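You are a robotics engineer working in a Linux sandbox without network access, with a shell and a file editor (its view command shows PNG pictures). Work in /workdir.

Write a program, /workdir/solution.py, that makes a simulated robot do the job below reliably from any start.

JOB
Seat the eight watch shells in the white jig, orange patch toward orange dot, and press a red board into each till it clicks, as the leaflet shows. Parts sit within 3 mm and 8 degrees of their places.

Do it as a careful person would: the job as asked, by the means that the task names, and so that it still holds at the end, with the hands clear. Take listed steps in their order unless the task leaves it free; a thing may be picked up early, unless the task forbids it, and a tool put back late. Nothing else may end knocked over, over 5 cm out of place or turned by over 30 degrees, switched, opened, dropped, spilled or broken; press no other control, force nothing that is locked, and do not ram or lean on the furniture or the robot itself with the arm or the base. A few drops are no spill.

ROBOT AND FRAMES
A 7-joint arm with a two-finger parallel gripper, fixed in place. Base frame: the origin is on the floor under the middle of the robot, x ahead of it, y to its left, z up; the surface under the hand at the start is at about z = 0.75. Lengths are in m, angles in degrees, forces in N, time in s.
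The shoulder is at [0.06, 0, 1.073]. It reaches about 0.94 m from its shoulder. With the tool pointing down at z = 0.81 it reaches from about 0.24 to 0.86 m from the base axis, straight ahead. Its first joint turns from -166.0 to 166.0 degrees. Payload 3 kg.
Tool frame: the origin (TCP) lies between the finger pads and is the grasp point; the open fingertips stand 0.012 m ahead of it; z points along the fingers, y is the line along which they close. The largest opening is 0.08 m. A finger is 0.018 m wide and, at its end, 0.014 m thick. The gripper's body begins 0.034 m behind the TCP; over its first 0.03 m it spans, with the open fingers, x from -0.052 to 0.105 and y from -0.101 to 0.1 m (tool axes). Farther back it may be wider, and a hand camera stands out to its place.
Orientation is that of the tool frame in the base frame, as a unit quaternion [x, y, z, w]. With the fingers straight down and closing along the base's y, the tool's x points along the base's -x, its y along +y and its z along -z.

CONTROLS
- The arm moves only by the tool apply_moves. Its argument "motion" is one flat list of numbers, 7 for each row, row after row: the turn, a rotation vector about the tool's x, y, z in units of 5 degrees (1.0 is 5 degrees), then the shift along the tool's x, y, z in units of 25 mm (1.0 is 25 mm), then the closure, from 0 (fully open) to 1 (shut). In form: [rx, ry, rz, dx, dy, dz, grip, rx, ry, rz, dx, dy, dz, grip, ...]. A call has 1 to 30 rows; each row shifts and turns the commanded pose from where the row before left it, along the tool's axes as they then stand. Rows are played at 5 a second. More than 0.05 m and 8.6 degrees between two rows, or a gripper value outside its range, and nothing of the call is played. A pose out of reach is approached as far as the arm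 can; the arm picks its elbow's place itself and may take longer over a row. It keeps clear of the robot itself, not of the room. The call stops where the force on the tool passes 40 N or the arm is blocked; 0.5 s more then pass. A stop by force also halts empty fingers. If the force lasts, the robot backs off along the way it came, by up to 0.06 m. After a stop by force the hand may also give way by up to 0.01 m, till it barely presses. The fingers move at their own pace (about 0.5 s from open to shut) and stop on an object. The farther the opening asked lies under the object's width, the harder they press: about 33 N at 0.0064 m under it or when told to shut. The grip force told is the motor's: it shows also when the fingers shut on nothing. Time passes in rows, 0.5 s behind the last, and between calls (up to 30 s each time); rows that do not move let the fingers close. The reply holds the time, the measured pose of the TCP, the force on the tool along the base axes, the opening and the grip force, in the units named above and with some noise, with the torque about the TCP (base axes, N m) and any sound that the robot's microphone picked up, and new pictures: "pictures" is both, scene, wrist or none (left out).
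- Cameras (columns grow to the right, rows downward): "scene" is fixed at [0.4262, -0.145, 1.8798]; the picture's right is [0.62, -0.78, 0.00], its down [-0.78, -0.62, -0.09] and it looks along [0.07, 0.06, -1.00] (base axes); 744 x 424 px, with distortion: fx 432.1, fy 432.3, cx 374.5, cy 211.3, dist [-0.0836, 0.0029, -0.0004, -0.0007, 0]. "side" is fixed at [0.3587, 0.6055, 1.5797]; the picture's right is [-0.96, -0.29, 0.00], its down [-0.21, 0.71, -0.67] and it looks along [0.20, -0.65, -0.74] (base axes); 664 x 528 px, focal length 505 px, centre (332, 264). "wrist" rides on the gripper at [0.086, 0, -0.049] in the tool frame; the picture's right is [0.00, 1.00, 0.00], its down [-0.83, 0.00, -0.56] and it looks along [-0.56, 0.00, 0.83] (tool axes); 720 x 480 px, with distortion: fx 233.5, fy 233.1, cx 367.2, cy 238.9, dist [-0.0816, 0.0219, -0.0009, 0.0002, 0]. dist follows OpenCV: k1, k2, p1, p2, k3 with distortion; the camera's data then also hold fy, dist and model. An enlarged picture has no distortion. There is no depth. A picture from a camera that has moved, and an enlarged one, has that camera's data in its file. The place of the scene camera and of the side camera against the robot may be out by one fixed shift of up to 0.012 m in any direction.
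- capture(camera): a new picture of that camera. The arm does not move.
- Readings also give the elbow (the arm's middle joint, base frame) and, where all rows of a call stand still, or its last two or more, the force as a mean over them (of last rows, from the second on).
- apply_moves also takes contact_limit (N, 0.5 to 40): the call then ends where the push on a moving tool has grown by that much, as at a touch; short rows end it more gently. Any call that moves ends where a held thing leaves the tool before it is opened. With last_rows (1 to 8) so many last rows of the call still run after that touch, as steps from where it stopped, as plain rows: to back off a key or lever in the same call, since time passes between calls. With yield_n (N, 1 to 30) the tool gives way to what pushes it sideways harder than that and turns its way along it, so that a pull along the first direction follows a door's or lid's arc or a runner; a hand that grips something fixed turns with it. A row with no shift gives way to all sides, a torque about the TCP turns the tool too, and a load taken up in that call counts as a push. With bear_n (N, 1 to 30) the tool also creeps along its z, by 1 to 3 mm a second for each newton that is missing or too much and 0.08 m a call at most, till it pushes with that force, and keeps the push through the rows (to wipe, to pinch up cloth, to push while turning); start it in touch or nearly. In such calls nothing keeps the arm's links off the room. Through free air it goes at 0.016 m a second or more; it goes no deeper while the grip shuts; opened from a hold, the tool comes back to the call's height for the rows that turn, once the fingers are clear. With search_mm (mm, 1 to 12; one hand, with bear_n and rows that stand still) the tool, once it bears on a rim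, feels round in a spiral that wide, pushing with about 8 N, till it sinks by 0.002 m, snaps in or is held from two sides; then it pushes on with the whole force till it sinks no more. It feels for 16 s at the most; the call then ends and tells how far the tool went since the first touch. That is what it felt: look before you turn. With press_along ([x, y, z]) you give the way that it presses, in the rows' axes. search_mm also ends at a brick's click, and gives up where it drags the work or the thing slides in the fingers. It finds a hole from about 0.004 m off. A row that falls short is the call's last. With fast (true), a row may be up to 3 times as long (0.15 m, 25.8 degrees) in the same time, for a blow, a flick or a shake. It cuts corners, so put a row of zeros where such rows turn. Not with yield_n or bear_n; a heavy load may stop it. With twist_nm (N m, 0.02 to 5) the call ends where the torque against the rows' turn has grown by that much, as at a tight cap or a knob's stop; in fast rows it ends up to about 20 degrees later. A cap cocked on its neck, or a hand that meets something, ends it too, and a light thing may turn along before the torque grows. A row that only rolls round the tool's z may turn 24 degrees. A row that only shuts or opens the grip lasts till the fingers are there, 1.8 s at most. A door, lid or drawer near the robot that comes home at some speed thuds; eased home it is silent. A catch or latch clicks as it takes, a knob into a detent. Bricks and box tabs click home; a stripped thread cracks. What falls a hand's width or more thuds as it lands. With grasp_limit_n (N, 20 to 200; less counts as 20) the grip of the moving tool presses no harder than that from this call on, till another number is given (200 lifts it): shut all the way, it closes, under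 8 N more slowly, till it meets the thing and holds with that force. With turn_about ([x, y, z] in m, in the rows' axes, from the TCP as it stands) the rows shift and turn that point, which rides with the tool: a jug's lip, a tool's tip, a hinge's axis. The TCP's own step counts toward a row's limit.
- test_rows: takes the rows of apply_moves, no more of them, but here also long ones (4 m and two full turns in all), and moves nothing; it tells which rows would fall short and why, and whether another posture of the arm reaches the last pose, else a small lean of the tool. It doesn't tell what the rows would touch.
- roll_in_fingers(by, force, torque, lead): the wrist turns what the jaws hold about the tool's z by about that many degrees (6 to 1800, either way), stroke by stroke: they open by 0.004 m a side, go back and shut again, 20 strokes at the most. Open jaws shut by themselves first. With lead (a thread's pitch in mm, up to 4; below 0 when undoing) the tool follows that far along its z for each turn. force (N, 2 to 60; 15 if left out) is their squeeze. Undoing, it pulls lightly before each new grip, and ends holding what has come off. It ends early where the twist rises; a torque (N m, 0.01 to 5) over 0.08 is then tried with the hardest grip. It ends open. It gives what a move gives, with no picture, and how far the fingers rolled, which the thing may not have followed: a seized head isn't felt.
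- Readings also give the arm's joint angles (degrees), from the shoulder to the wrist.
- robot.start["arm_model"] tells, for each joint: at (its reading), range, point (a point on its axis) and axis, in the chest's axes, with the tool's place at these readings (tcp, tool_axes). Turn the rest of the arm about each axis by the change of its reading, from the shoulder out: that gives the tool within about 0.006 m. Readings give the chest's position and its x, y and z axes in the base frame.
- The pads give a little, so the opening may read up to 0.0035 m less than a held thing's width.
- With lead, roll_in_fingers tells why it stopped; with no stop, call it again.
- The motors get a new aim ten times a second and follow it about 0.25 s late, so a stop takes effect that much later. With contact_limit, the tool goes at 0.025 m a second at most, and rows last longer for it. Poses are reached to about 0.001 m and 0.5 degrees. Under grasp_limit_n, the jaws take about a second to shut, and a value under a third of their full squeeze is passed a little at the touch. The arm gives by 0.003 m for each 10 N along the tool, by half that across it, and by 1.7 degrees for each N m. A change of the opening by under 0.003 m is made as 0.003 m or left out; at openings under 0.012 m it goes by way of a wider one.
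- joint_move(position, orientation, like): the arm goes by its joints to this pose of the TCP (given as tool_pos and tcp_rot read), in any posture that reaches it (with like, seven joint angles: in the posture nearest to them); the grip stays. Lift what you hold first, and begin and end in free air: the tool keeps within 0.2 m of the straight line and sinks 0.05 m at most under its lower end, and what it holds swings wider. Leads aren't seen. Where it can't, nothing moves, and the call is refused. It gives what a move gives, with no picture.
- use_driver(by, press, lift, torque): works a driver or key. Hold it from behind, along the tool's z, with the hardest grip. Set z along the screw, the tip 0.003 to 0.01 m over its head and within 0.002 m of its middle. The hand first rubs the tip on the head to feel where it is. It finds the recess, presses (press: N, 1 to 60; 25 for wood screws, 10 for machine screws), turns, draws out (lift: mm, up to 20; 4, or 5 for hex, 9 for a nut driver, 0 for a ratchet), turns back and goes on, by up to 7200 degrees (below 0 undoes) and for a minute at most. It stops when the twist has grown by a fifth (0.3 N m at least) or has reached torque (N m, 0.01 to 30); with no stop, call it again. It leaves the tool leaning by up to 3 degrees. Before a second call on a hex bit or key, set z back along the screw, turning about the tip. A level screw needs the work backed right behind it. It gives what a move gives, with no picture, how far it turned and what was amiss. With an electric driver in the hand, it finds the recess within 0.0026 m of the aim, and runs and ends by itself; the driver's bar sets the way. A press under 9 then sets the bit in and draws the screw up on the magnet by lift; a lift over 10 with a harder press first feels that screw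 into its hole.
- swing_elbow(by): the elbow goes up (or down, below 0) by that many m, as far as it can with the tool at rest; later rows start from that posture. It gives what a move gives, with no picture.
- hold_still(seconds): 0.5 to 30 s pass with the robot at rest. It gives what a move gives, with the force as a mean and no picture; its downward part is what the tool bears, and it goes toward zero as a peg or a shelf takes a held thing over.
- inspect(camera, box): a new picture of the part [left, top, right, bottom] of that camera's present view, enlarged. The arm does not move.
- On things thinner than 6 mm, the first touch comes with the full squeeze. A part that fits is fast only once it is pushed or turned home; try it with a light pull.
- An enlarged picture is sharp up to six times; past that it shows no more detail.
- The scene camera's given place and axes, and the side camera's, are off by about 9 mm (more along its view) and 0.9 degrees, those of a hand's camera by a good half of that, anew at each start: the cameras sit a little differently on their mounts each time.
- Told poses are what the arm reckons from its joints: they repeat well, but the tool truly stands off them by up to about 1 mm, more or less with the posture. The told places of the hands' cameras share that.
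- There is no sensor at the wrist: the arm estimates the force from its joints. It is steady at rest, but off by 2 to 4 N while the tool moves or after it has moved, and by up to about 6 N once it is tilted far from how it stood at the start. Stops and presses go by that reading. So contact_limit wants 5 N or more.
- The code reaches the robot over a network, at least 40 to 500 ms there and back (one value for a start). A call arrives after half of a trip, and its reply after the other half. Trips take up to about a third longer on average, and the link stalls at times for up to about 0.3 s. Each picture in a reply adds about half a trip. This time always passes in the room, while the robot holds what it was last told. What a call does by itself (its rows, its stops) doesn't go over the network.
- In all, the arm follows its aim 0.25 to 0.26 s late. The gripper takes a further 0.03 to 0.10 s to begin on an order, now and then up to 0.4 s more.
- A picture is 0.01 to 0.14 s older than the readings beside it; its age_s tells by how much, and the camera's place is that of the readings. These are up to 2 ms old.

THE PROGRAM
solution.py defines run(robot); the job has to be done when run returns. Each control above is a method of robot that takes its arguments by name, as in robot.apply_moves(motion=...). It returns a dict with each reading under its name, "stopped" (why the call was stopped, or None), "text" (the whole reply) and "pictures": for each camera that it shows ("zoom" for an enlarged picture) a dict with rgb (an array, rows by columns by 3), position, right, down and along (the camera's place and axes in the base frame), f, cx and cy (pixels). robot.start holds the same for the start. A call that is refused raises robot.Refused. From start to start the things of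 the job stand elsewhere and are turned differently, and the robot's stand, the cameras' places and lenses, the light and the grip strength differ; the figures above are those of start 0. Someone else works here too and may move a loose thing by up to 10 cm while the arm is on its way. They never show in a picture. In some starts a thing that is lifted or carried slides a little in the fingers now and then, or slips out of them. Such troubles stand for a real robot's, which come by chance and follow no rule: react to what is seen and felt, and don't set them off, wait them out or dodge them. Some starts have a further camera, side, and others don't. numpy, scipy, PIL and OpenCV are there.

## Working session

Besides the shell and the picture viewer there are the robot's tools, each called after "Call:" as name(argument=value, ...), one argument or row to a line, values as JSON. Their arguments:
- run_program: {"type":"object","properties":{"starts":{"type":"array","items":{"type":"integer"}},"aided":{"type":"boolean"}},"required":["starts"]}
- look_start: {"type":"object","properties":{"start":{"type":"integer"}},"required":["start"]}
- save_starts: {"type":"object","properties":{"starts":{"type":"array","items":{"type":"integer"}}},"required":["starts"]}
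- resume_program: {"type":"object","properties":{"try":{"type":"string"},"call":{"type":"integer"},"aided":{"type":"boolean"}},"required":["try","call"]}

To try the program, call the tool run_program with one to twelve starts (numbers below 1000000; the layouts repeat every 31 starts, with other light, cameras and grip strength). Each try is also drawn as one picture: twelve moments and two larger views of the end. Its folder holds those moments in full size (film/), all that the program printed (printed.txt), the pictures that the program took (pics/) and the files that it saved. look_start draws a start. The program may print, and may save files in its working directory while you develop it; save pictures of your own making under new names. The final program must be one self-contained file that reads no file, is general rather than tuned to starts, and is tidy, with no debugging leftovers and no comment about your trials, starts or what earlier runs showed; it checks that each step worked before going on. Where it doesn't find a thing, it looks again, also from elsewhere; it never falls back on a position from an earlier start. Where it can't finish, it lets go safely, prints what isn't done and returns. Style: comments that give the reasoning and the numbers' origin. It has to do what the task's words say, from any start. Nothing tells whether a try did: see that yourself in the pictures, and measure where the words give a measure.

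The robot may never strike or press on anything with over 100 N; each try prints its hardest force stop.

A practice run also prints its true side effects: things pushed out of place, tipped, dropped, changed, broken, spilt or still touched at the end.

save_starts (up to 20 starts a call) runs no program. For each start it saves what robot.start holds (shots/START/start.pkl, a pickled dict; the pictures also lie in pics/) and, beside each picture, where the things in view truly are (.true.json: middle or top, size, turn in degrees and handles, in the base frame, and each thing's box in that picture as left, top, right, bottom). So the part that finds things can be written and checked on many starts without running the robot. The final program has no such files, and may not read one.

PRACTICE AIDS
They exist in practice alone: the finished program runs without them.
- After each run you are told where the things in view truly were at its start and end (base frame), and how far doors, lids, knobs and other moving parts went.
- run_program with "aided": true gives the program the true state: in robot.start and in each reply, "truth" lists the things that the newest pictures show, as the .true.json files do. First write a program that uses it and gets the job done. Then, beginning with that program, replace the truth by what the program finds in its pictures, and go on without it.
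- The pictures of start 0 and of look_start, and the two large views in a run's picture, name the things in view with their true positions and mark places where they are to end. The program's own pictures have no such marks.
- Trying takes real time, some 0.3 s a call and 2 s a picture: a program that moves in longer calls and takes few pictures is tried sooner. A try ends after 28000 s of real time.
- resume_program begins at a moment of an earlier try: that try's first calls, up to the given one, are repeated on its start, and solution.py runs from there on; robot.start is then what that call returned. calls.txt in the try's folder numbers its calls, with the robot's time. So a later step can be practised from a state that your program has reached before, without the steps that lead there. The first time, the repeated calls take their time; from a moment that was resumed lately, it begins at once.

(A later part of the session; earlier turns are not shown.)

Call:
run_program(
  starts=[16,17,18,19,20,21,22,23,24,25,26,27],
)

```text
start 16: the program ran to its end; ended at 1251 s after 672 calls; force stops 0; side effects: none; picture: runs/038_start16/film.png
truly, at the start (base frame, m): bare watch shell middle [0.43, 0.501, 0.759], turned -59.0 degrees; bare watch shell middle [0.46, 0.433, 0.759], turned -66.0 degrees; bare watch shell middle [0.481, 0.524, 0.759], turned 103.0 degrees; bare watch shell middle [0.511, 0.456, 0.759], turned -68.0 degrees; bare watch shell middle [0.532, 0.546, 0.759], turned -77.0 degrees; bare watch shell middle [0.562, 0.479, 0.759], turned 117.0 degrees; bare watch shell middle [0.584, 0.569, 0.759], turned -68.0 degrees; bare watch shell middle [0.614, 0.501, 0.759], turned -57.0 degrees; red watch board middle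 [0.697, -0.045, 0.761], turned 16.0 degrees; red watch board middle [0.712, 0.056, 0.761], turned 150.0 degrees; red watch board middle [0.54, -0.216, 0.769], turned 114.0 degrees; red watch board middle [0.735, -0.202, 0.761], turned 151.0 degrees; red watch board middle [0.825, -0.264, 0.761], turned -92.0 degrees; red watch board middle [0.591, -0.293, 0.766], turned -117.0 degrees; red watch board middle [0.771, -0.33, 0.761], turned 104.0 degrees; red watch board middle [0.469, -0.167, 0.773], turned -7.0 degrees
truly, at the end (base frame, m): bare watch shell middle [0.645, 0.188, 0.771], turned -90.0 degrees; bare watch shell middle [0.576, 0.258, 0.771], turned -90.0 degrees; bare watch shell middle [0.645, 0.258, 0.771], turned -90.0 degrees; bare watch shell middle [0.646, 0.048, 0.771], turned -90.0 degrees; bare watch shell middle [0.645, 0.118, 0.771], turned -90.0 degrees; bare watch shell middle [0.575, 0.189, 0.771], turned -90.0 degrees; bare watch shell middle [0.575, 0.049, 0.771], turned -90.0 degrees; bare watch shell middle [0.576, 0.118, 0.771], turned -90.0 degrees; red watch board middle [0.568, 0.181, 0.781], turned -91.0 degrees; red watch board middle [0.638, 0.111, 0.781], turned -90.0 degrees; red watch board middle [0.568, 0.11, 0.781], turned -90.0 degrees; red watch board middle [0.638, 0.251, 0.781], turned -90.0 degrees; red watch board middle [0.567, 0.041, 0.781], turned -90.0 degrees; red watch board middle [0.638, 0.041, 0.781], turned -91.0 degrees; red watch board middle [0.568, 0.251, 0.781], turned -90.0 degrees; red watch board middle [0.638, 0.181, 0.781], turned -90.0 degrees
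Trouble: the board can't be held as it has to go in.
All eight shells are seated, and each board has clicked home.

start 17: the program ran to its end; ended at 883 s after 582 calls; force stops 0; side effects: none; picture: runs/038_start17/film.png
truly, at the start (base frame, m): bare watch shell middle [0.496, 0.455, 0.759], turned -102.0 degrees; bare watch shell middle [0.472, 0.385, 0.759], turned -109.0 degrees; bare watch shell middle [0.549, 0.436, 0.759], turned 60.0 degrees; bare watch shell middle [0.525, 0.366, 0.759], turned -111.0 degrees; bare watch shell middle [0.602, 0.418, 0.759], turned -120.0 degrees; bare watch shell middle [0.578, 0.348, 0.759], turned 75.0 degrees; bare watch shell middle [0.655, 0.4, 0.759], turned -111.0 degrees; bare watch shell middle [0.631, 0.33, 0.759], turned -100.0 degrees; red watch board middle [0.541, -0.147, 0.761], turned 90.0 degrees; red watch board middle [0.537, -0.214, 0.761], turned 86.0 degrees; red watch board middle [0.531, -0.001, 0.773], turned -137.0 degrees; red watch board middle [0.705, -0.399, 0.771], turned -46.0 degrees; red watch board middle [0.457, -0.14, 0.761], turned 146.0 degrees; red watch board middle [0.768, -0.444, 0.764], turned -60.0 degrees; red watch board middle [0.515, -0.383, 0.763], turned -146.0 degrees; red watch board middle [0.713, -0.031, 0.761], turned -172.0 degrees
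truly, at the end (base frame, m): bare watch shell middle [0.646, 0.018, 0.771], turned -90.0 degrees; bare watch shell middle [0.575, 0.018, 0.771], turned -91.0 degrees; bare watch shell middle [0.645, 0.088, 0.771], turned -90.0 degrees; bare watch shell middle [0.575, 0.088, 0.771], turned -90.0 degrees; bare watch shell middle [0.646, 0.159, 0.771], turned -90.0 degrees; bare watch shell middle [0.575, 0.159, 0.771], turned -90.0 degrees; bare watch shell middle [0.575, -0.052, 0.771], turned -90.0 degrees; bare watch shell middle [0.646, -0.052, 0.771], turned -90.0 degrees; red watch board middle [0.638, -0.06, 0.781], turned -90.0 degrees; red watch board middle [0.638, 0.01, 0.781], turned -90.0 degrees; red watch board middle [0.638, 0.151, 0.781], turned -90.0 degrees; red watch board middle [0.567, 0.01, 0.781], turned -90.0 degrees; red watch board middle [0.567, 0.151, 0.781], turned -90.0 degrees; red watch board middle [0.567, -0.059, 0.781], turned -90.0 degrees; red watch board middle [0.637, 0.081, 0.781], turned -90.0 degrees; red watch board middle [0.568, 0.081, 0.781], turned -90.0 degrees
All eight shells are seated, and each board has clicked home.

start 18: the program ran to its end; ended at 876 s after 575 calls; force stops 0; side effects: none; picture: runs/038_start18/film.png
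truly, at the start (base frame, m): bare watch shell middle [0.562, 0.557, 0.759], turned -106.0 degrees; bare watch shell middle [0.533, 0.49, 0.759], turned -113.0 degrees; bare watch shell middle [0.613, 0.535, 0.759], turned 56.0 degrees; bare watch shell middle [0.584, 0.467, 0.759], turned -116.0 degrees; bare watch shell middle [0.665, 0.513, 0.759], turned -124.0 degrees; bare watch shell middle [0.635, 0.445, 0.759], turned 70.0 degrees; bare watch shell middle [0.716, 0.49, 0.759], turned -115.0 degrees; bare watch shell middle [0.687, 0.423, 0.759], turned -104.0 degrees; red watch board middle [0.467, -0.111, 0.761], turned -165.0 degrees; red watch board middle [0.534, -0.258, 0.768], turned -109.0 degrees; red watch board middle [0.611, 0.15, 0.773], turned 107.0 degrees; red watch board middle [0.675, -0.196, 0.772], turned 32.0 degrees; red watch board middle [0.728, -0.286, 0.762], turned 122.0 degrees; red watch board middle [0.824, -0.106, 0.761], turned 125.0 degrees; red watch board middle [0.752, 0.042, 0.761], turned 157.0 degrees; red watch board middle [0.801, -0.263, 0.762], turned 64.0 degrees
truly, at the end (base frame, m): bare watch shell middle [0.646, 0.188, 0.771], turned -90.0 degrees; bare watch shell middle [0.575, 0.189, 0.771], turned -90.0 degrees; bare watch shell middle [0.645, 0.258, 0.771], turned -90.0 degrees; bare watch shell middle [0.575, 0.258, 0.771], turned -90.0 degrees; bare watch shell middle [0.575, 0.118, 0.771], turned -90.0 degrees; bare watch shell middle [0.645, 0.047, 0.771], turned -90.0 degrees; bare watch shell middle [0.576, 0.047, 0.771], turned -90.0 degrees; bare watch shell middle [0.646, 0.118, 0.771], turned -90.0 degrees; red watch board middle [0.638, 0.251, 0.781], turned -90.0 degrees; red watch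 board middle [0.568, 0.181, 0.781], turned -90.0 degrees; red watch board middle [0.638, 0.18, 0.781], turned -90.0 degrees; red watch board middle [0.568, 0.04, 0.781], turned -90.0 degrees; red watch board middle [0.637, 0.04, 0.781], turned -90.0 degrees; red watch board middle [0.568, 0.251, 0.781], turned -90.0 degrees; red watch board middle [0.568, 0.11, 0.781], turned -91.0 degrees; red watch board middle [0.638, 0.111, 0.781], turned -90.0 degrees
All eight shells are seated, and each board has clicked home.

start 19: the program ran to its end; ended at 1119 s after 672 calls; force stops 0; side effects: none; picture: runs/038_start19/film.png
truly, at the start (base frame, m): bare watch shell middle [0.209, 0.721, 0.759], turned -42.0 degrees; bare watch shell middle [0.257, 0.665, 0.759], turned -49.0 degrees; bare watch shell middle [0.251, 0.758, 0.759], turned 120.0 degrees; bare watch shell middle [0.299, 0.702, 0.759], turned -51.0 degrees; bare watch shell middle [0.293, 0.795, 0.759], turned -60.0 degrees; bare watch shell middle [0.342, 0.739, 0.759], turned 135.0 degrees; bare watch shell middle [0.335, 0.831, 0.759], turned -50.0 degrees; bare watch shell middle [0.384, 0.776, 0.759], turned -39.0 degrees; red watch board middle [0.646, 0.263, 0.764], turned 76.0 degrees; red watch board middle [0.515, 0.311, 0.761], turned 168.0 degrees; red watch board middle [0.604, 0.555, 0.761], turned -118.0 degrees; red watch board middle [0.731, 0.476, 0.761], turned 99.0 degrees; red watch board middle [0.829, 0.196, 0.772], turned -166.0 degrees; red watch board middle [0.704, 0.335, 0.762], turned 46.0 degrees; red watch board middle [0.793, 0.081, 0.761], turned 139.0 degrees; red watch board middle [0.683, 0.124, 0.761], turned 90.0 degrees
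truly, at the end (base frame, m): bare watch shell middle [0.585, 0.468, 0.771], turned -45.0 degrees; bare watch shell middle [0.536, 0.518, 0.771], turned -45.0 degrees; bare watch shell middle [0.634, 0.419, 0.771], turned -45.0 degrees; bare watch shell middle [0.486, 0.568, 0.771], turned -45.0 degrees; bare watch shell middle [0.486, 0.469, 0.771], turned -45.0 degrees; bare watch shell middle [0.436, 0.519, 0.771], turned -45.0 degrees; bare watch shell middle [0.585, 0.37, 0.771], turned -45.0 degrees; bare watch shell middle [0.535, 0.419, 0.771], turned -45.0 degrees; red watch board middle [0.585, 0.359, 0.781], turned -44.0 degrees; red watch board middle [0.485, 0.458, 0.781], turned -45.0 degrees; red watch board middle [0.535, 0.409, 0.781], turned -45.0 degrees; red watch board middle [0.585, 0.458, 0.781], turned -46.0 degrees; red watch board middle [0.535, 0.507, 0.781], turned -45.0 degrees; red watch board middle [0.634, 0.408, 0.781], turned -45.0 degrees; red watch board middle [0.436, 0.508, 0.781], turned -45.0 degrees; red watch board middle [0.485, 0.557, 0.781], turned -46.0 degrees
All eight shells are seated, and each board has clicked home.

start 20: the program ran to its end; ended at 1001 s after 635 calls; force stops 0; side effects: none; picture: runs/038_start20/film.png
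truly, at the start (base frame, m): bare watch shell middle [0.515, 0.496, 0.759], turned -67.0 degrees; bare watch shell middle [0.536, 0.425, 0.759], turned -73.0 degrees; bare watch shell middle [0.569, 0.511, 0.759], turned 95.0 degrees; bare watch shell middle [0.59, 0.44, 0.759], turned -76.0 degrees; bare watch shell middle [0.623, 0.527, 0.759], turned -85.0 degrees; bare watch shell middle [0.644, 0.456, 0.759], turned 110.0 degrees; bare watch shell middle [0.677, 0.542, 0.759], turned -75.0 degrees; bare watch shell middle [0.697, 0.471, 0.759], turned -64.0 degrees; red watch board middle [0.541, 0.071, 0.773], turned 48.0 degrees; red watch board middle [0.608, -0.256, 0.768], turned 96.0 degrees; red watch board middle [0.739, -0.273, 0.765], turned -53.0 degrees; red watch board middle [0.545, -0.118, 0.761], turned 93.0 degrees; red watch board middle [0.679, -0.335, 0.762], turned -98.0 degrees; red watch board middle [0.604, -0.028, 0.764], turned -53.0 degrees; red watch board middle [0.458, -0.205, 0.761], turned 89.0 degrees; red watch board middle [0.85, -0.291, 0.762], turned 177.0 degrees
truly, at the end (base frame, m): bare watch shell middle [0.646, 0.049, 0.771], turned -90.0 degrees; bare watch shell middle [0.575, 0.188, 0.771], turned -89.0 degrees; bare watch shell middle [0.645, 0.118, 0.771], turned -90.0 degrees; bare watch shell middle [0.576, 0.258, 0.771], turned -90.0 degrees; bare watch shell middle [0.645, 0.188, 0.771], turned -90.0 degrees; bare watch shell middle [0.645, 0.257, 0.771], turned -90.0 degrees; bare watch shell middle [0.575, 0.047, 0.771], turned -90.0 degrees; bare watch shell middle [0.575, 0.119, 0.771], turned -90.0 degrees; red watch board middle [0.638, 0.041, 0.781], turned -90.0 degrees; red watch board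 middle [0.568, 0.111, 0.781], turned -90.0 degrees; red watch board middle [0.568, 0.04, 0.781], turned -90.0 degrees; red watch board middle [0.637, 0.11, 0.781], turned -90.0 degrees; red watch board middle [0.637, 0.181, 0.781], turned -90.0 degrees; red watch board middle [0.637, 0.25, 0.781], turned -90.0 degrees; red watch board middle [0.567, 0.18, 0.781], turned -90.0 degrees; red watch board middle [0.568, 0.25, 0.781], turned -90.0 degrees
All eight shells are seated, and each board has clicked home.

start 21: the program ran to its end; ended at 1154 s after 732 calls; force stops 0; side effects: none; picture: runs/038_start21/film.png
truly, at the start (base frame, m): bare watch shell middle [0.479, 0.35, 0.759], turned -86.0 degrees; bare watch shell middle [0.475, 0.276, 0.759], turned -92.0 degrees; bare watch shell middle [0.535, 0.347, 0.759], turned 76.0 degrees; bare watch shell middle [0.531, 0.273, 0.759], turned -95.0 degrees; bare watch shell middle [0.591, 0.345, 0.759], turned -104.0 degrees; bare watch shell middle [0.587, 0.271, 0.759], turned 91.0 degrees; bare watch shell middle [0.647, 0.342, 0.759], turned -94.0 degrees; bare watch shell middle [0.643, 0.268, 0.759], turned -83.0 degrees; red watch board middle [0.591, 0.067, 0.773], turned -123.0 degrees; red watch board middle [0.626, -0.18, 0.762], turned 30.0 degrees; red watch board middle [0.683, -0.465, 0.765], turned 112.0 degrees; red watch board middle [0.498, -0.168, 0.761], turned 60.0 degrees; red watch board middle [0.756, -0.276, 0.765], turned 4.0 degrees; red watch board middle [0.486, -0.401, 0.761], turned -113.0 degrees; red watch board middle [0.751, -0.06, 0.761], turned -168.0 degrees; red watch board middle [0.516, -0.485, 0.762], turned 59.0 degrees
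truly, at the end (base frame, m): bare watch shell middle [0.644, 0.037, 0.771], turned -90.0 degrees; bare watch shell middle [0.576, -0.102, 0.771], turned -90.0 degrees; bare watch shell middle [0.646, 0.108, 0.771], turned -90.0 degrees; bare watch shell middle [0.575, -0.032, 0.771], turned -90.0 degrees; bare watch shell middle [0.575, 0.108, 0.771], turned -91.0 degrees; bare watch shell middle [0.645, -0.031, 0.771], turned -90.0 degrees; bare watch shell middle [0.575, 0.038, 0.771], turned -90.0 degrees; bare watch shell middle [0.645, -0.102, 0.771], turned -90.0 degrees; red watch board middle [0.638, 0.101, 0.781], turned -91.0 degrees; red watch board middle [0.568, -0.109, 0.781], turned -90.0 degrees; red watch board middle [0.638, -0.11, 0.781], turned -90.0 degrees; red watch board middle [0.568, 0.101, 0.781], turned -90.0 degrees; red watch board middle [0.568, -0.04, 0.781], turned -90.0 degrees; red watch board middle [0.637, -0.039, 0.781], turned -90.0 degrees; red watch board middle [0.568, 0.03, 0.781], turned -90.0 degrees; red watch board middle [0.637, 0.03, 0.781], turned -90.0 degrees
Trouble: stopped in row 12: the held thing left the tool; the commanded pose is now the measured one.
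Trouble: the board is no longer where it was.
All eight shells are seated, and each board has clicked home.

start 22: the program ran to its end; ended at 1132 s after 663 calls; force stops 0; side effects: none; picture: runs/038_start22/film.png
truly, at the start (base frame, m): bare watch shell middle [0.508, 0.517, 0.759], turned -97.0 degrees; bare watch shell middle [0.49, 0.445, 0.759], turned -104.0 degrees; bare watch shell middle [0.562, 0.503, 0.759], turned 65.0 degrees; bare watch shell middle [0.545, 0.431, 0.759], turned -106.0 degrees; bare watch shell middle [0.617, 0.49, 0.759], turned -115.0 degrees; bare watch shell middle [0.599, 0.418, 0.759], turned 80.0 degrees; bare watch shell middle [0.671, 0.476, 0.759], turned -105.0 degrees; bare watch shell middle [0.653, 0.404, 0.759], turned -94.0 degrees; red watch board middle [0.779, -0.153, 0.767], turned 74.0 degrees; red watch board middle [0.523, -0.163, 0.765], turned 176.0 degrees; red watch board middle [0.613, -0.314, 0.761], turned -152.0 degrees; red watch board middle [0.445, 0.017, 0.761], turned -75.0 degrees; red watch board middle [0.787, -0.327, 0.761], turned 61.0 degrees; red watch board middle [0.49, -0.304, 0.761], turned 81.0 degrees; red watch board middle [0.622, -0.03, 0.763], turned 12.0 degrees; red watch board middle [0.496, -0.053, 0.761], turned -175.0 degrees
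truly, at the end (base frame, m): bare watch shell middle [0.646, 0.119, 0.771], turned -90.0 degrees; bare watch shell middle [0.575, 0.188, 0.771], turned -90.0 degrees; bare watch shell middle [0.645, 0.188, 0.771], turned -90.0 degrees; bare watch shell middle [0.575, 0.118, 0.771], turned -90.0 degrees; bare watch shell middle [0.646, 0.258, 0.771], turned -90.0 degrees; bare watch shell middle [0.576, 0.258, 0.771], turned -90.0 degrees; bare watch shell middle [0.576, 0.048, 0.771], turned -90.0 degrees; bare watch shell middle [0.646, 0.049, 0.771], turned -90.0 degrees; red watch board middle [0.568, 0.181, 0.781], turned -90.0 degrees; red watch board middle [0.638, 0.041, 0.781], turned -90.0 degrees; red watch board middle [0.638, 0.111, 0.781], turned -90.0 degrees; red watch board middle [0.638, 0.251, 0.781], turned -90.0 degrees; red watch board middle [0.637, 0.181, 0.781], turned -90.0 degrees; red watch board middle [0.568, 0.041, 0.781], turned -90.0 degrees; red watch board middle [0.568, 0.251, 0.781], turned -91.0 degrees; red watch board middle [0.568, 0.11, 0.781], turned -90.0 degrees
Trouble: the shell can't be held as it has to go in.
Trouble: stopped in row 10: the held thing left the tool; the commanded pose is now the measured one.
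All eight shells are seated, and each board has clicked home.

start 23: the program ran to its end; ended at 842 s after 557 calls; force stops 0; side effects: none; picture: runs/038_start23/film.png
truly, at the start (base frame, m): bare watch shell middle [0.579, 0.317, 0.759], turned -61.0 degrees; bare watch shell middle [0.605, 0.249, 0.759], turned -68.0 degrees; bare watch shell middle [0.631, 0.338, 0.759], turned 101.0 degrees; bare watch shell middle [0.658, 0.269, 0.759], turned -71.0 degrees; bare watch shell middle [0.683, 0.358, 0.759], turned -80.0 degrees; bare watch shell middle [0.71, 0.289, 0.759], turned 115.0 degrees; bare watch shell middle [0.735, 0.378, 0.759], turned -70.0 degrees; bare watch shell middle [0.762, 0.309, 0.759], turned -59.0 degrees; red watch board middle [0.624, -0.476, 0.762], turned -173.0 degrees; red watch board middle [0.577, -0.13, 0.773], turned -136.0 degrees; red watch board middle [0.591, -0.233, 0.761], turned 46.0 degrees; red watch board middle [0.79, -0.174, 0.761], turned 50.0 degrees; red watch board middle [0.794, -0.432, 0.771], turned 24.0 degrees; red watch board middle [0.594, -0.351, 0.768], turned -53.0 degrees; red watch board middle [0.696, -0.22, 0.766], turned 2.0 degrees; red watch board middle [0.518, -0.467, 0.761], turned 110.0 degrees
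truly, at the end (base frame, m): bare watch shell middle [0.695, -0.012, 0.771], turned -90.0 degrees; bare watch shell middle [0.695, -0.083, 0.771], turned -90.0 degrees; bare watch shell middle [0.696, 0.058, 0.771], turned -90.0 degrees; bare watch shell middle [0.626, 0.058, 0.771], turned -90.0 degrees; bare watch shell middle [0.626, -0.012, 0.771], turned -90.0 degrees; bare watch shell middle [0.695, -0.152, 0.771], turned -90.0 degrees; bare watch shell middle [0.626, -0.152, 0.771], turned -90.0 degrees; bare watch shell middle [0.625, -0.082, 0.771], turned -90.0 degrees; red watch board middle [0.688, 0.051, 0.781], turned -90.0 degrees; red watch board middle [0.687, -0.019, 0.781], turned -90.0 degrees; red watch board middle [0.617, -0.089, 0.781], turned -90.0 degrees; red watch board middle [0.687, -0.09, 0.781], turned -90.0 degrees; red watch board middle [0.618, 0.051, 0.781], turned -90.0 degrees; red watch board middle [0.687, -0.159, 0.781], turned -91.0 degrees; red watch board middle [0.618, -0.16, 0.781], turned -91.0 degrees; red watch board middle [0.618, -0.02, 0.781], turned -90.0 degrees
All eight shells are seated, and each board has clicked home.

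start 24: the program ran to its end; ended at 1100 s after 619 calls; force stops 0; side effects: none; picture: runs/038_start24/film.png
truly, at the start (base frame, m): bare watch shell middle [0.597, 0.391, 0.759], turned -86.0 degrees; bare watch shell middle [0.592, 0.317, 0.759], turned -93.0 degrees; bare watch shell middle [0.653, 0.388, 0.759], turned 76.0 degrees; bare watch shell middle [0.648, 0.314, 0.759], turned -95.0 degrees; bare watch shell middle [0.708, 0.385, 0.759], turned -104.0 degrees; bare watch shell middle [0.704, 0.311, 0.759], turned 90.0 degrees; bare watch shell middle [0.764, 0.381, 0.759], turned -95.0 degrees; bare watch shell middle [0.76, 0.308, 0.759], turned -84.0 degrees; red watch board middle [0.837, -0.428, 0.762], turned -169.0 degrees; red watch board middle [0.823, -0.192, 0.761], turned -44.0 degrees; red watch board middle [0.812, -0.025, 0.761], turned 13.0 degrees; red watch board middle [0.563, -0.266, 0.761], turned 76.0 degrees; red watch board middle [0.628, -0.48, 0.761], turned 52.0 degrees; red watch board middle [0.684, -0.348, 0.767], turned -157.0 degrees; red watch board middle [0.572, -0.12, 0.761], turned -97.0 degrees; red watch board middle [0.631, -0.245, 0.77], turned -178.0 degrees
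truly, at the end (base frame, m): bare watch shell middle [0.676, 0.108, 0.771], turned -90.0 degrees; bare watch shell middle [0.675, 0.038, 0.771], turned -90.0 degrees; bare watch shell middle [0.745, -0.102, 0.771], turned -90.0 degrees; bare watch shell middle [0.676, -0.032, 0.771], turned -90.0 degrees; bare watch shell middle [0.745, 0.038, 0.771], turned -90.0 degrees; bare watch shell middle [0.745, -0.033, 0.771], turned -90.0 degrees; bare watch shell middle [0.675, -0.103, 0.771], turned -90.0 degrees; bare watch shell middle [0.745, 0.108, 0.771], turned -90.0 degrees; red watch board middle [0.668, -0.11, 0.781], turned -90.0 degrees; red watch board middle [0.668, -0.04, 0.781], turned -90.0 degrees; red watch board middle [0.738, 0.101, 0.781], turned -90.0 degrees; red watch board middle [0.738, -0.109, 0.781], turned -90.0 degrees; red watch board middle [0.737, 0.031, 0.781], turned -91.0 degrees; red watch board middle [0.668, 0.101, 0.781], turned -90.0 degrees; red watch board middle [0.737, -0.04, 0.781], turned -90.0 degrees; red watch board middle [0.667, 0.031, 0.781], turned -90.0 degrees
Trouble: stopped in row 6: the held thing left the tool; the commanded pose is now the measured one.
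All eight shells are seated, and each board has clicked home.

start 25: the program ran to its end; ended at 1285 s after 633 calls; force stops 0; side effects: none; picture: runs/038_start25/film.png
truly, at the start (base frame, m): bare watch shell middle [0.55, 0.389, 0.759], turned -101.0 degrees; bare watch shell middle [0.527, 0.319, 0.759], turned -108.0 degrees; bare watch shell middle [0.603, 0.371, 0.759], turned 61.0 degrees; bare watch shell middle [0.58, 0.301, 0.759], turned -111.0 degrees; bare watch shell middle [0.656, 0.354, 0.759], turned -119.0 degrees; bare watch shell middle [0.633, 0.283, 0.759], turned 75.0 degrees; bare watch shell middle [0.709, 0.336, 0.759], turned -110.0 degrees; bare watch shell middle [0.686, 0.266, 0.759], turned -99.0 degrees; red watch board middle [0.639, -0.513, 0.761], turned -65.0 degrees; red watch board middle [0.52, -0.485, 0.762], turned 143.0 degrees; red watch board middle [0.749, -0.034, 0.761], turned -41.0 degrees; red watch board middle [0.581, -0.354, 0.765], turned 54.0 degrees; red watch board middle [0.718, -0.162, 0.761], turned -97.0 degrees; red watch board middle [0.447, -0.367, 0.761], turned -63.0 degrees; red watch board middle [0.583, -0.244, 0.761], turned 11.0 degrees; red watch board middle [0.714, -0.525, 0.761], turned 44.0 degrees
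truly, at the end (base frame, m): bare watch shell middle [0.576, -0.011, 0.771], turned -90.0 degrees; bare watch shell middle [0.576, -0.152, 0.771], turned -90.0 degrees; bare watch shell middle [0.575, -0.082, 0.771], turned -90.0 degrees; bare watch shell middle [0.644, -0.012, 0.771], turned -90.0 degrees; bare watch shell middle [0.646, 0.058, 0.771], turned -90.0 degrees; bare watch shell middle [0.645, -0.152, 0.771], turned -90.0 degrees; bare watch shell middle [0.576, 0.058, 0.771], turned -90.0 degrees; bare watch shell middle [0.645, -0.081, 0.771], turned -90.0 degrees; red watch board middle [0.568, -0.089, 0.781], turned -90.0 degrees; red watch board middle [0.637, -0.159, 0.781], turned -90.0 degrees; red watch board middle [0.568, -0.159, 0.781], turned -90.0 degrees; red watch board middle [0.568, 0.051, 0.781], turned -90.0 degrees; red watch board middle [0.637, -0.02, 0.781], turned -91.0 degrees; red watch board middle [0.637, -0.089, 0.781], turned -90.0 degrees; red watch board middle [0.638, 0.05, 0.781], turned -90.0 degrees; red watch board middle [0.568, -0.019, 0.781], turned -90.0 degrees
Trouble: stopped in row 3: the held thing left the tool; the commanded pose is now the measured one.
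Trouble: stopped in row 12: the held thing left the tool; the commanded pose is now the measured one.
All eight shells are seated, and each board has clicked home.

start 26: the program ran to its end; ended at 991 s after 656 calls; force stops 0; side effects: none; picture: runs/038_start26/film.png
truly, at the start (base frame, m): bare watch shell middle [0.536, 0.522, 0.759], turned -90.0 degrees; bare watch shell middle [0.527, 0.448, 0.759], turned -97.0 degrees; bare watch shell middle [0.592, 0.515, 0.759], turned 72.0 degrees; bare watch shell middle [0.582, 0.441, 0.759], turned -100.0 degrees; bare watch shell middle [0.647, 0.508, 0.759], turned -108.0 degrees; bare watch shell middle [0.638, 0.434, 0.759], turned 86.0 degrees; bare watch shell middle [0.703, 0.5, 0.759], turned -99.0 degrees; bare watch shell middle [0.694, 0.427, 0.759], turned -88.0 degrees; red watch board middle [0.629, 0.087, 0.773], turned -78.0 degrees; red watch board middle [0.624, -0.022, 0.761], turned 165.0 degrees; red watch board middle [0.696, 0.162, 0.772], turned 176.0 degrees; red watch board middle [0.802, -0.05, 0.762], turned -174.0 degrees; red watch board middle [0.616, -0.204, 0.767], turned -153.0 degrees; red watch board middle [0.858, 0.05, 0.761], turned -82.0 degrees; red watch board middle [0.72, 0.01, 0.773], turned 76.0 degrees; red watch board middle [0.691, -0.314, 0.761], turned -128.0 degrees
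truly, at the end (base frame, m): bare watch shell middle [0.745, 0.118, 0.771], turned -90.0 degrees; bare watch shell middle [0.746, 0.188, 0.771], turned -90.0 degrees; bare watch shell middle [0.675, 0.188, 0.771], turned -90.0 degrees; bare watch shell middle [0.745, 0.259, 0.771], turned -90.0 degrees; bare watch shell middle [0.675, 0.119, 0.771], turned -90.0 degrees; bare watch shell middle [0.675, 0.259, 0.771], turned -90.0 degrees; bare watch shell middle [0.675, 0.048, 0.771], turned -90.0 degrees; bare watch shell middle [0.745, 0.047, 0.771], turned -90.0 degrees; red watch board middle [0.738, 0.251, 0.781], turned -90.0 degrees; red watch board middle [0.667, 0.111, 0.781], turned -90.0 degrees; red watch board middle [0.738, 0.04, 0.781], turned -90.0 degrees; red watch board middle [0.738, 0.18, 0.781], turned -90.0 degrees; red watch board middle [0.668, 0.181, 0.781], turned -90.0 degrees; red watch board middle [0.667, 0.04, 0.781], turned -90.0 degrees; red watch board middle [0.668, 0.251, 0.781], turned -90.0 degrees; red watch board middle [0.738, 0.11, 0.781], turned -90.0 degrees
All eight shells are seated, and each board has clicked home.

start 27: the program ran to its end; ended at 1146 s after 694 calls; force stops 0; side effects: none; picture: runs/038_start27/film.png
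truly, at the start (base frame, m): bare watch shell middle [0.085, 0.682, 0.759], turned -33.0 degrees; bare watch shell middle [0.141, 0.634, 0.759], turned -40.0 degrees; bare watch shell middle [0.121, 0.725, 0.759], turned 129.0 degrees; bare watch shell middle [0.177, 0.677, 0.759], turned -43.0 degrees; bare watch shell middle [0.157, 0.767, 0.759], turned -51.0 degrees; bare watch shell middle [0.214, 0.719, 0.759], turned 143.0 degrees; bare watch shell middle [0.194, 0.81, 0.759], turned -42.0 degrees; bare watch shell middle [0.25, 0.762, 0.759], turned -31.0 degrees; red watch board middle [0.85, 0.264, 0.761], turned -128.0 degrees; red watch board middle [0.71, 0.176, 0.765], turned 121.0 degrees; red watch board middle [0.594, 0.279, 0.765], turned 140.0 degrees; red watch board middle [0.65, 0.551, 0.761], turned -125.0 degrees; red watch board middle [0.617, 0.434, 0.761], turned 49.0 degrees; red watch board middle [0.541, 0.365, 0.765], turned -66.0 degrees; red watch board middle [0.517, 0.582, 0.772], turned 135.0 degrees; red watch board middle [0.795, 0.336, 0.769], turned 95.0 degrees
truly, at the end (base frame, m): bare watch shell middle [0.515, 0.54, 0.771], turned -45.0 degrees; bare watch shell middle [0.366, 0.59, 0.771], turned -45.0 degrees; bare watch shell middle [0.465, 0.589, 0.771], turned -45.0 degrees; bare watch shell middle [0.564, 0.489, 0.771], turned -45.0 degrees; bare watch shell middle [0.415, 0.639, 0.771], turned -45.0 degrees; bare watch shell middle [0.415, 0.54, 0.771], turned -45.0 degrees; bare watch shell middle [0.514, 0.44, 0.771], turned -45.0 degrees; bare watch shell middle [0.464, 0.489, 0.771], turned -45.0 degrees; red watch board middle [0.415, 0.529, 0.781], turned -45.0 degrees; red watch board middle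 [0.563, 0.478, 0.781], turned -45.0 degrees; red watch board middle [0.366, 0.579, 0.781], turned -46.0 degrees; red watch board middle [0.465, 0.578, 0.781], turned -45.0 degrees; red watch board middle [0.415, 0.629, 0.781], turned -44.0 degrees; red watch board middle [0.464, 0.479, 0.781], turned -45.0 degrees; red watch board middle [0.514, 0.529, 0.781], turned -46.0 degrees; red watch board middle [0.513, 0.43, 0.781], turned -45.0 degrees
All eight shells are seated, and each board has clicked home.
```

```bash
cd /workdir && ls runs | tail -15 && ls runs/038_start16 && md5sum solution.py && wc -l solution.py && sed -n 1,60p solution.py
```

```text
036_start66
037_start15
037_start4
038_start16
038_start17
038_start18
038_start19
038_start20
038_start21
038_start22
038_start23
038_start24
038_start25
038_start26
038_start27
calls.txt
film
film.png
pics
printed.txt
solution.py
dc3f17d9a85a9a30ec4ee115aa3343f6  solution.py
1556 solution.py
"""Seat eight watch shells in the jig and press a red board into each.

The order is the leaflet's: a shell into the far left nest, its board, seven
more shells, seven more boards. A board's battery ends on the side away from
the orange dot.

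The wrist camera is first calibrated on the jig's dots. Parts are then found by
fitting their edges in enlarged pictures, again before each grip, and once more
in the fingers, so that a moved or slid part costs no accuracy. A board is only
1 mm thick and can't be pinched off the table; it is carried, with the lightest
grip, by its battery, which stands up on stiff leads.

Boards that lie on the jig are cleared off first, and eased out where they are
wedged between the nests. A part that can't be taken the way it has to go in
(too far, tilted, hemmed in) is put on a free spot and taken anew. After any
mishap the table is surveyed again, and the job goes on from what is seen.

Poses are 4 x 4 matrices, lengths in m and angles in degrees. The sizes of the
things were triangulated in calibrated close-ups.
"""
from collections import Counter
from dataclasses import dataclass
from itertools import permutations, product

import cv2
import numpy as np
from numpy.linalg import inv, norm
from scipy.optimize import least_squares
from scipy.spatial.transform import Rotation

MM = 0.001
UP = np.array([0.0, 0.0, 1.0])
TABLE_Z = 0.75  # As told; the calibration measures it.


class Trouble(Exception):
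    """A step did not work; the job goes on from what is seen next."""


# ---------------------------------------------------------------- geometry

def pose(rotation=np.eye(3), place=(0, 0, 0)):
    rotation, place = np.asarray(rotation, float), np.asarray(place, float)
    out = np.zeros(np.broadcast_shapes(rotation.shape[:-2], place.shape[:-1]) + (4, 4))
    out[..., :3, :3], out[..., :3, 3], out[..., 3, 3] = rotation, place, 1
    return out


def shift(x=0.0, y=0.0, z=0.0):
    return pose(place=(x, y, z))


def spin(axis, degrees):
    vector = np.multiply.outer(np.radians(degrees), np.eye(3)["xyz".index(axis)])
    return pose(Rotation.from_rotvec(vector).as_matrix())


def nudge(six):
    """The pose of a rotation vector (radians) and a shift."""
    return pose(Rotation.from_rotvec(six[:3]).as_matrix(), six[3:])
```

```bash
cd /workdir && for s in 16 21 22 24 25; do echo == $s; cat runs/038_start$s/printed.txt; done
```

```text
== 16
Trouble: the board can't be held as it has to go in.
All eight shells are seated, and each board has clicked home.
== 21
Trouble: stopped in row 12: the held thing left the tool; the commanded pose is now the measured one.
Trouble: the board is no longer where it was.
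All eight shells are seated, and each board has clicked home.
== 22
Trouble: the shell can't be held as it has to go in.
Trouble: stopped in row 10: the held thing left the tool; the commanded pose is now the measured one.
All eight shells are seated, and each board has clicked home.
== 24
Trouble: stopped in row 6: the held thing left the tool; the commanded pose is now the measured one.
All eight shells are seated, and each board has clicked home.
== 25
Trouble: stopped in row 3: the held thing left the tool; the commanded pose is now the measured one.
Trouble: stopped in row 12: the held thing left the tool; the commanded pose is now the measured one.
All eight shells are seated, and each board has clicked home.
```

View /workdir/runs/038_start25/film.png

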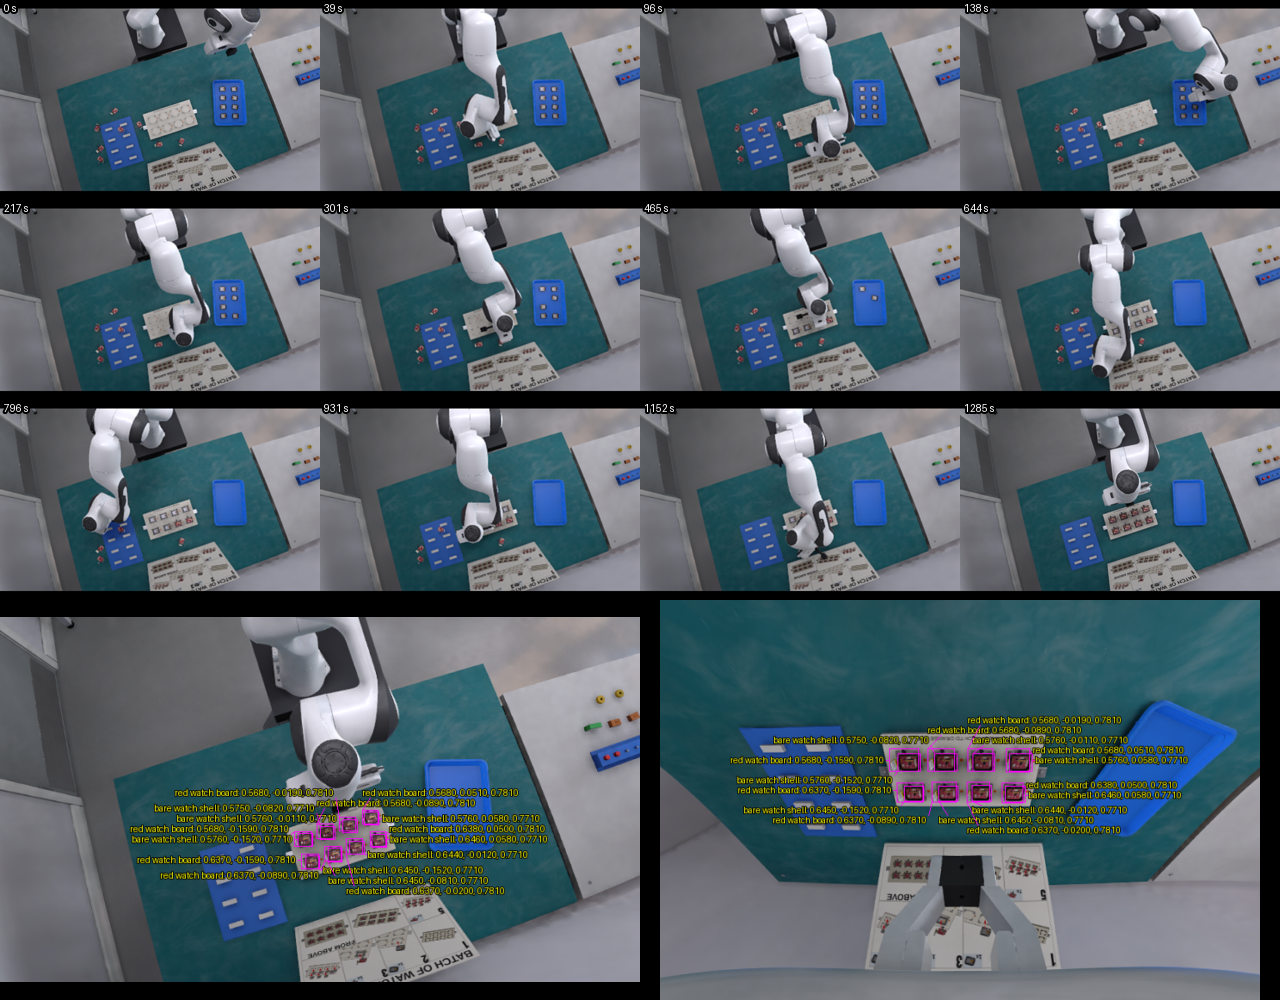

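```bash
cd /workdir && cmp solution.py runs/038_start25/solution.py && echo same; grep -n -i -E "open\(|start [0-9]|run [0-9]|debug|trial|earlier|TODO|imwrite|pickle|truth" solution.py; ls runs/038_start25/film
```

```text
same
611:    def open(self, opening, force=GRIP_FORCE):
1121:        self.arm.open(FULL_OPENING)
1239:            arm.open(grip.opening)
1252:            arm.open(grip.opening)
1254:        arm.open(0)
1256:            arm.open(grip.opening)
1297:        arm.open(0)
1324:                arm.open(0, force=200)
1339:        self.arm.open(self.arm.opening + LET_GO)
1442:        arm.open(0)
1523:                arm.open(arm.opening + 8 * MM)
00_0s.png
01_39s.png
02_96s.png
03_138s.png
04_217s.png
05_301s.png
06_465s.png
07_644s.png
08_796s.png
09_931s.png
10_1152s.png
11_1285s.png
```

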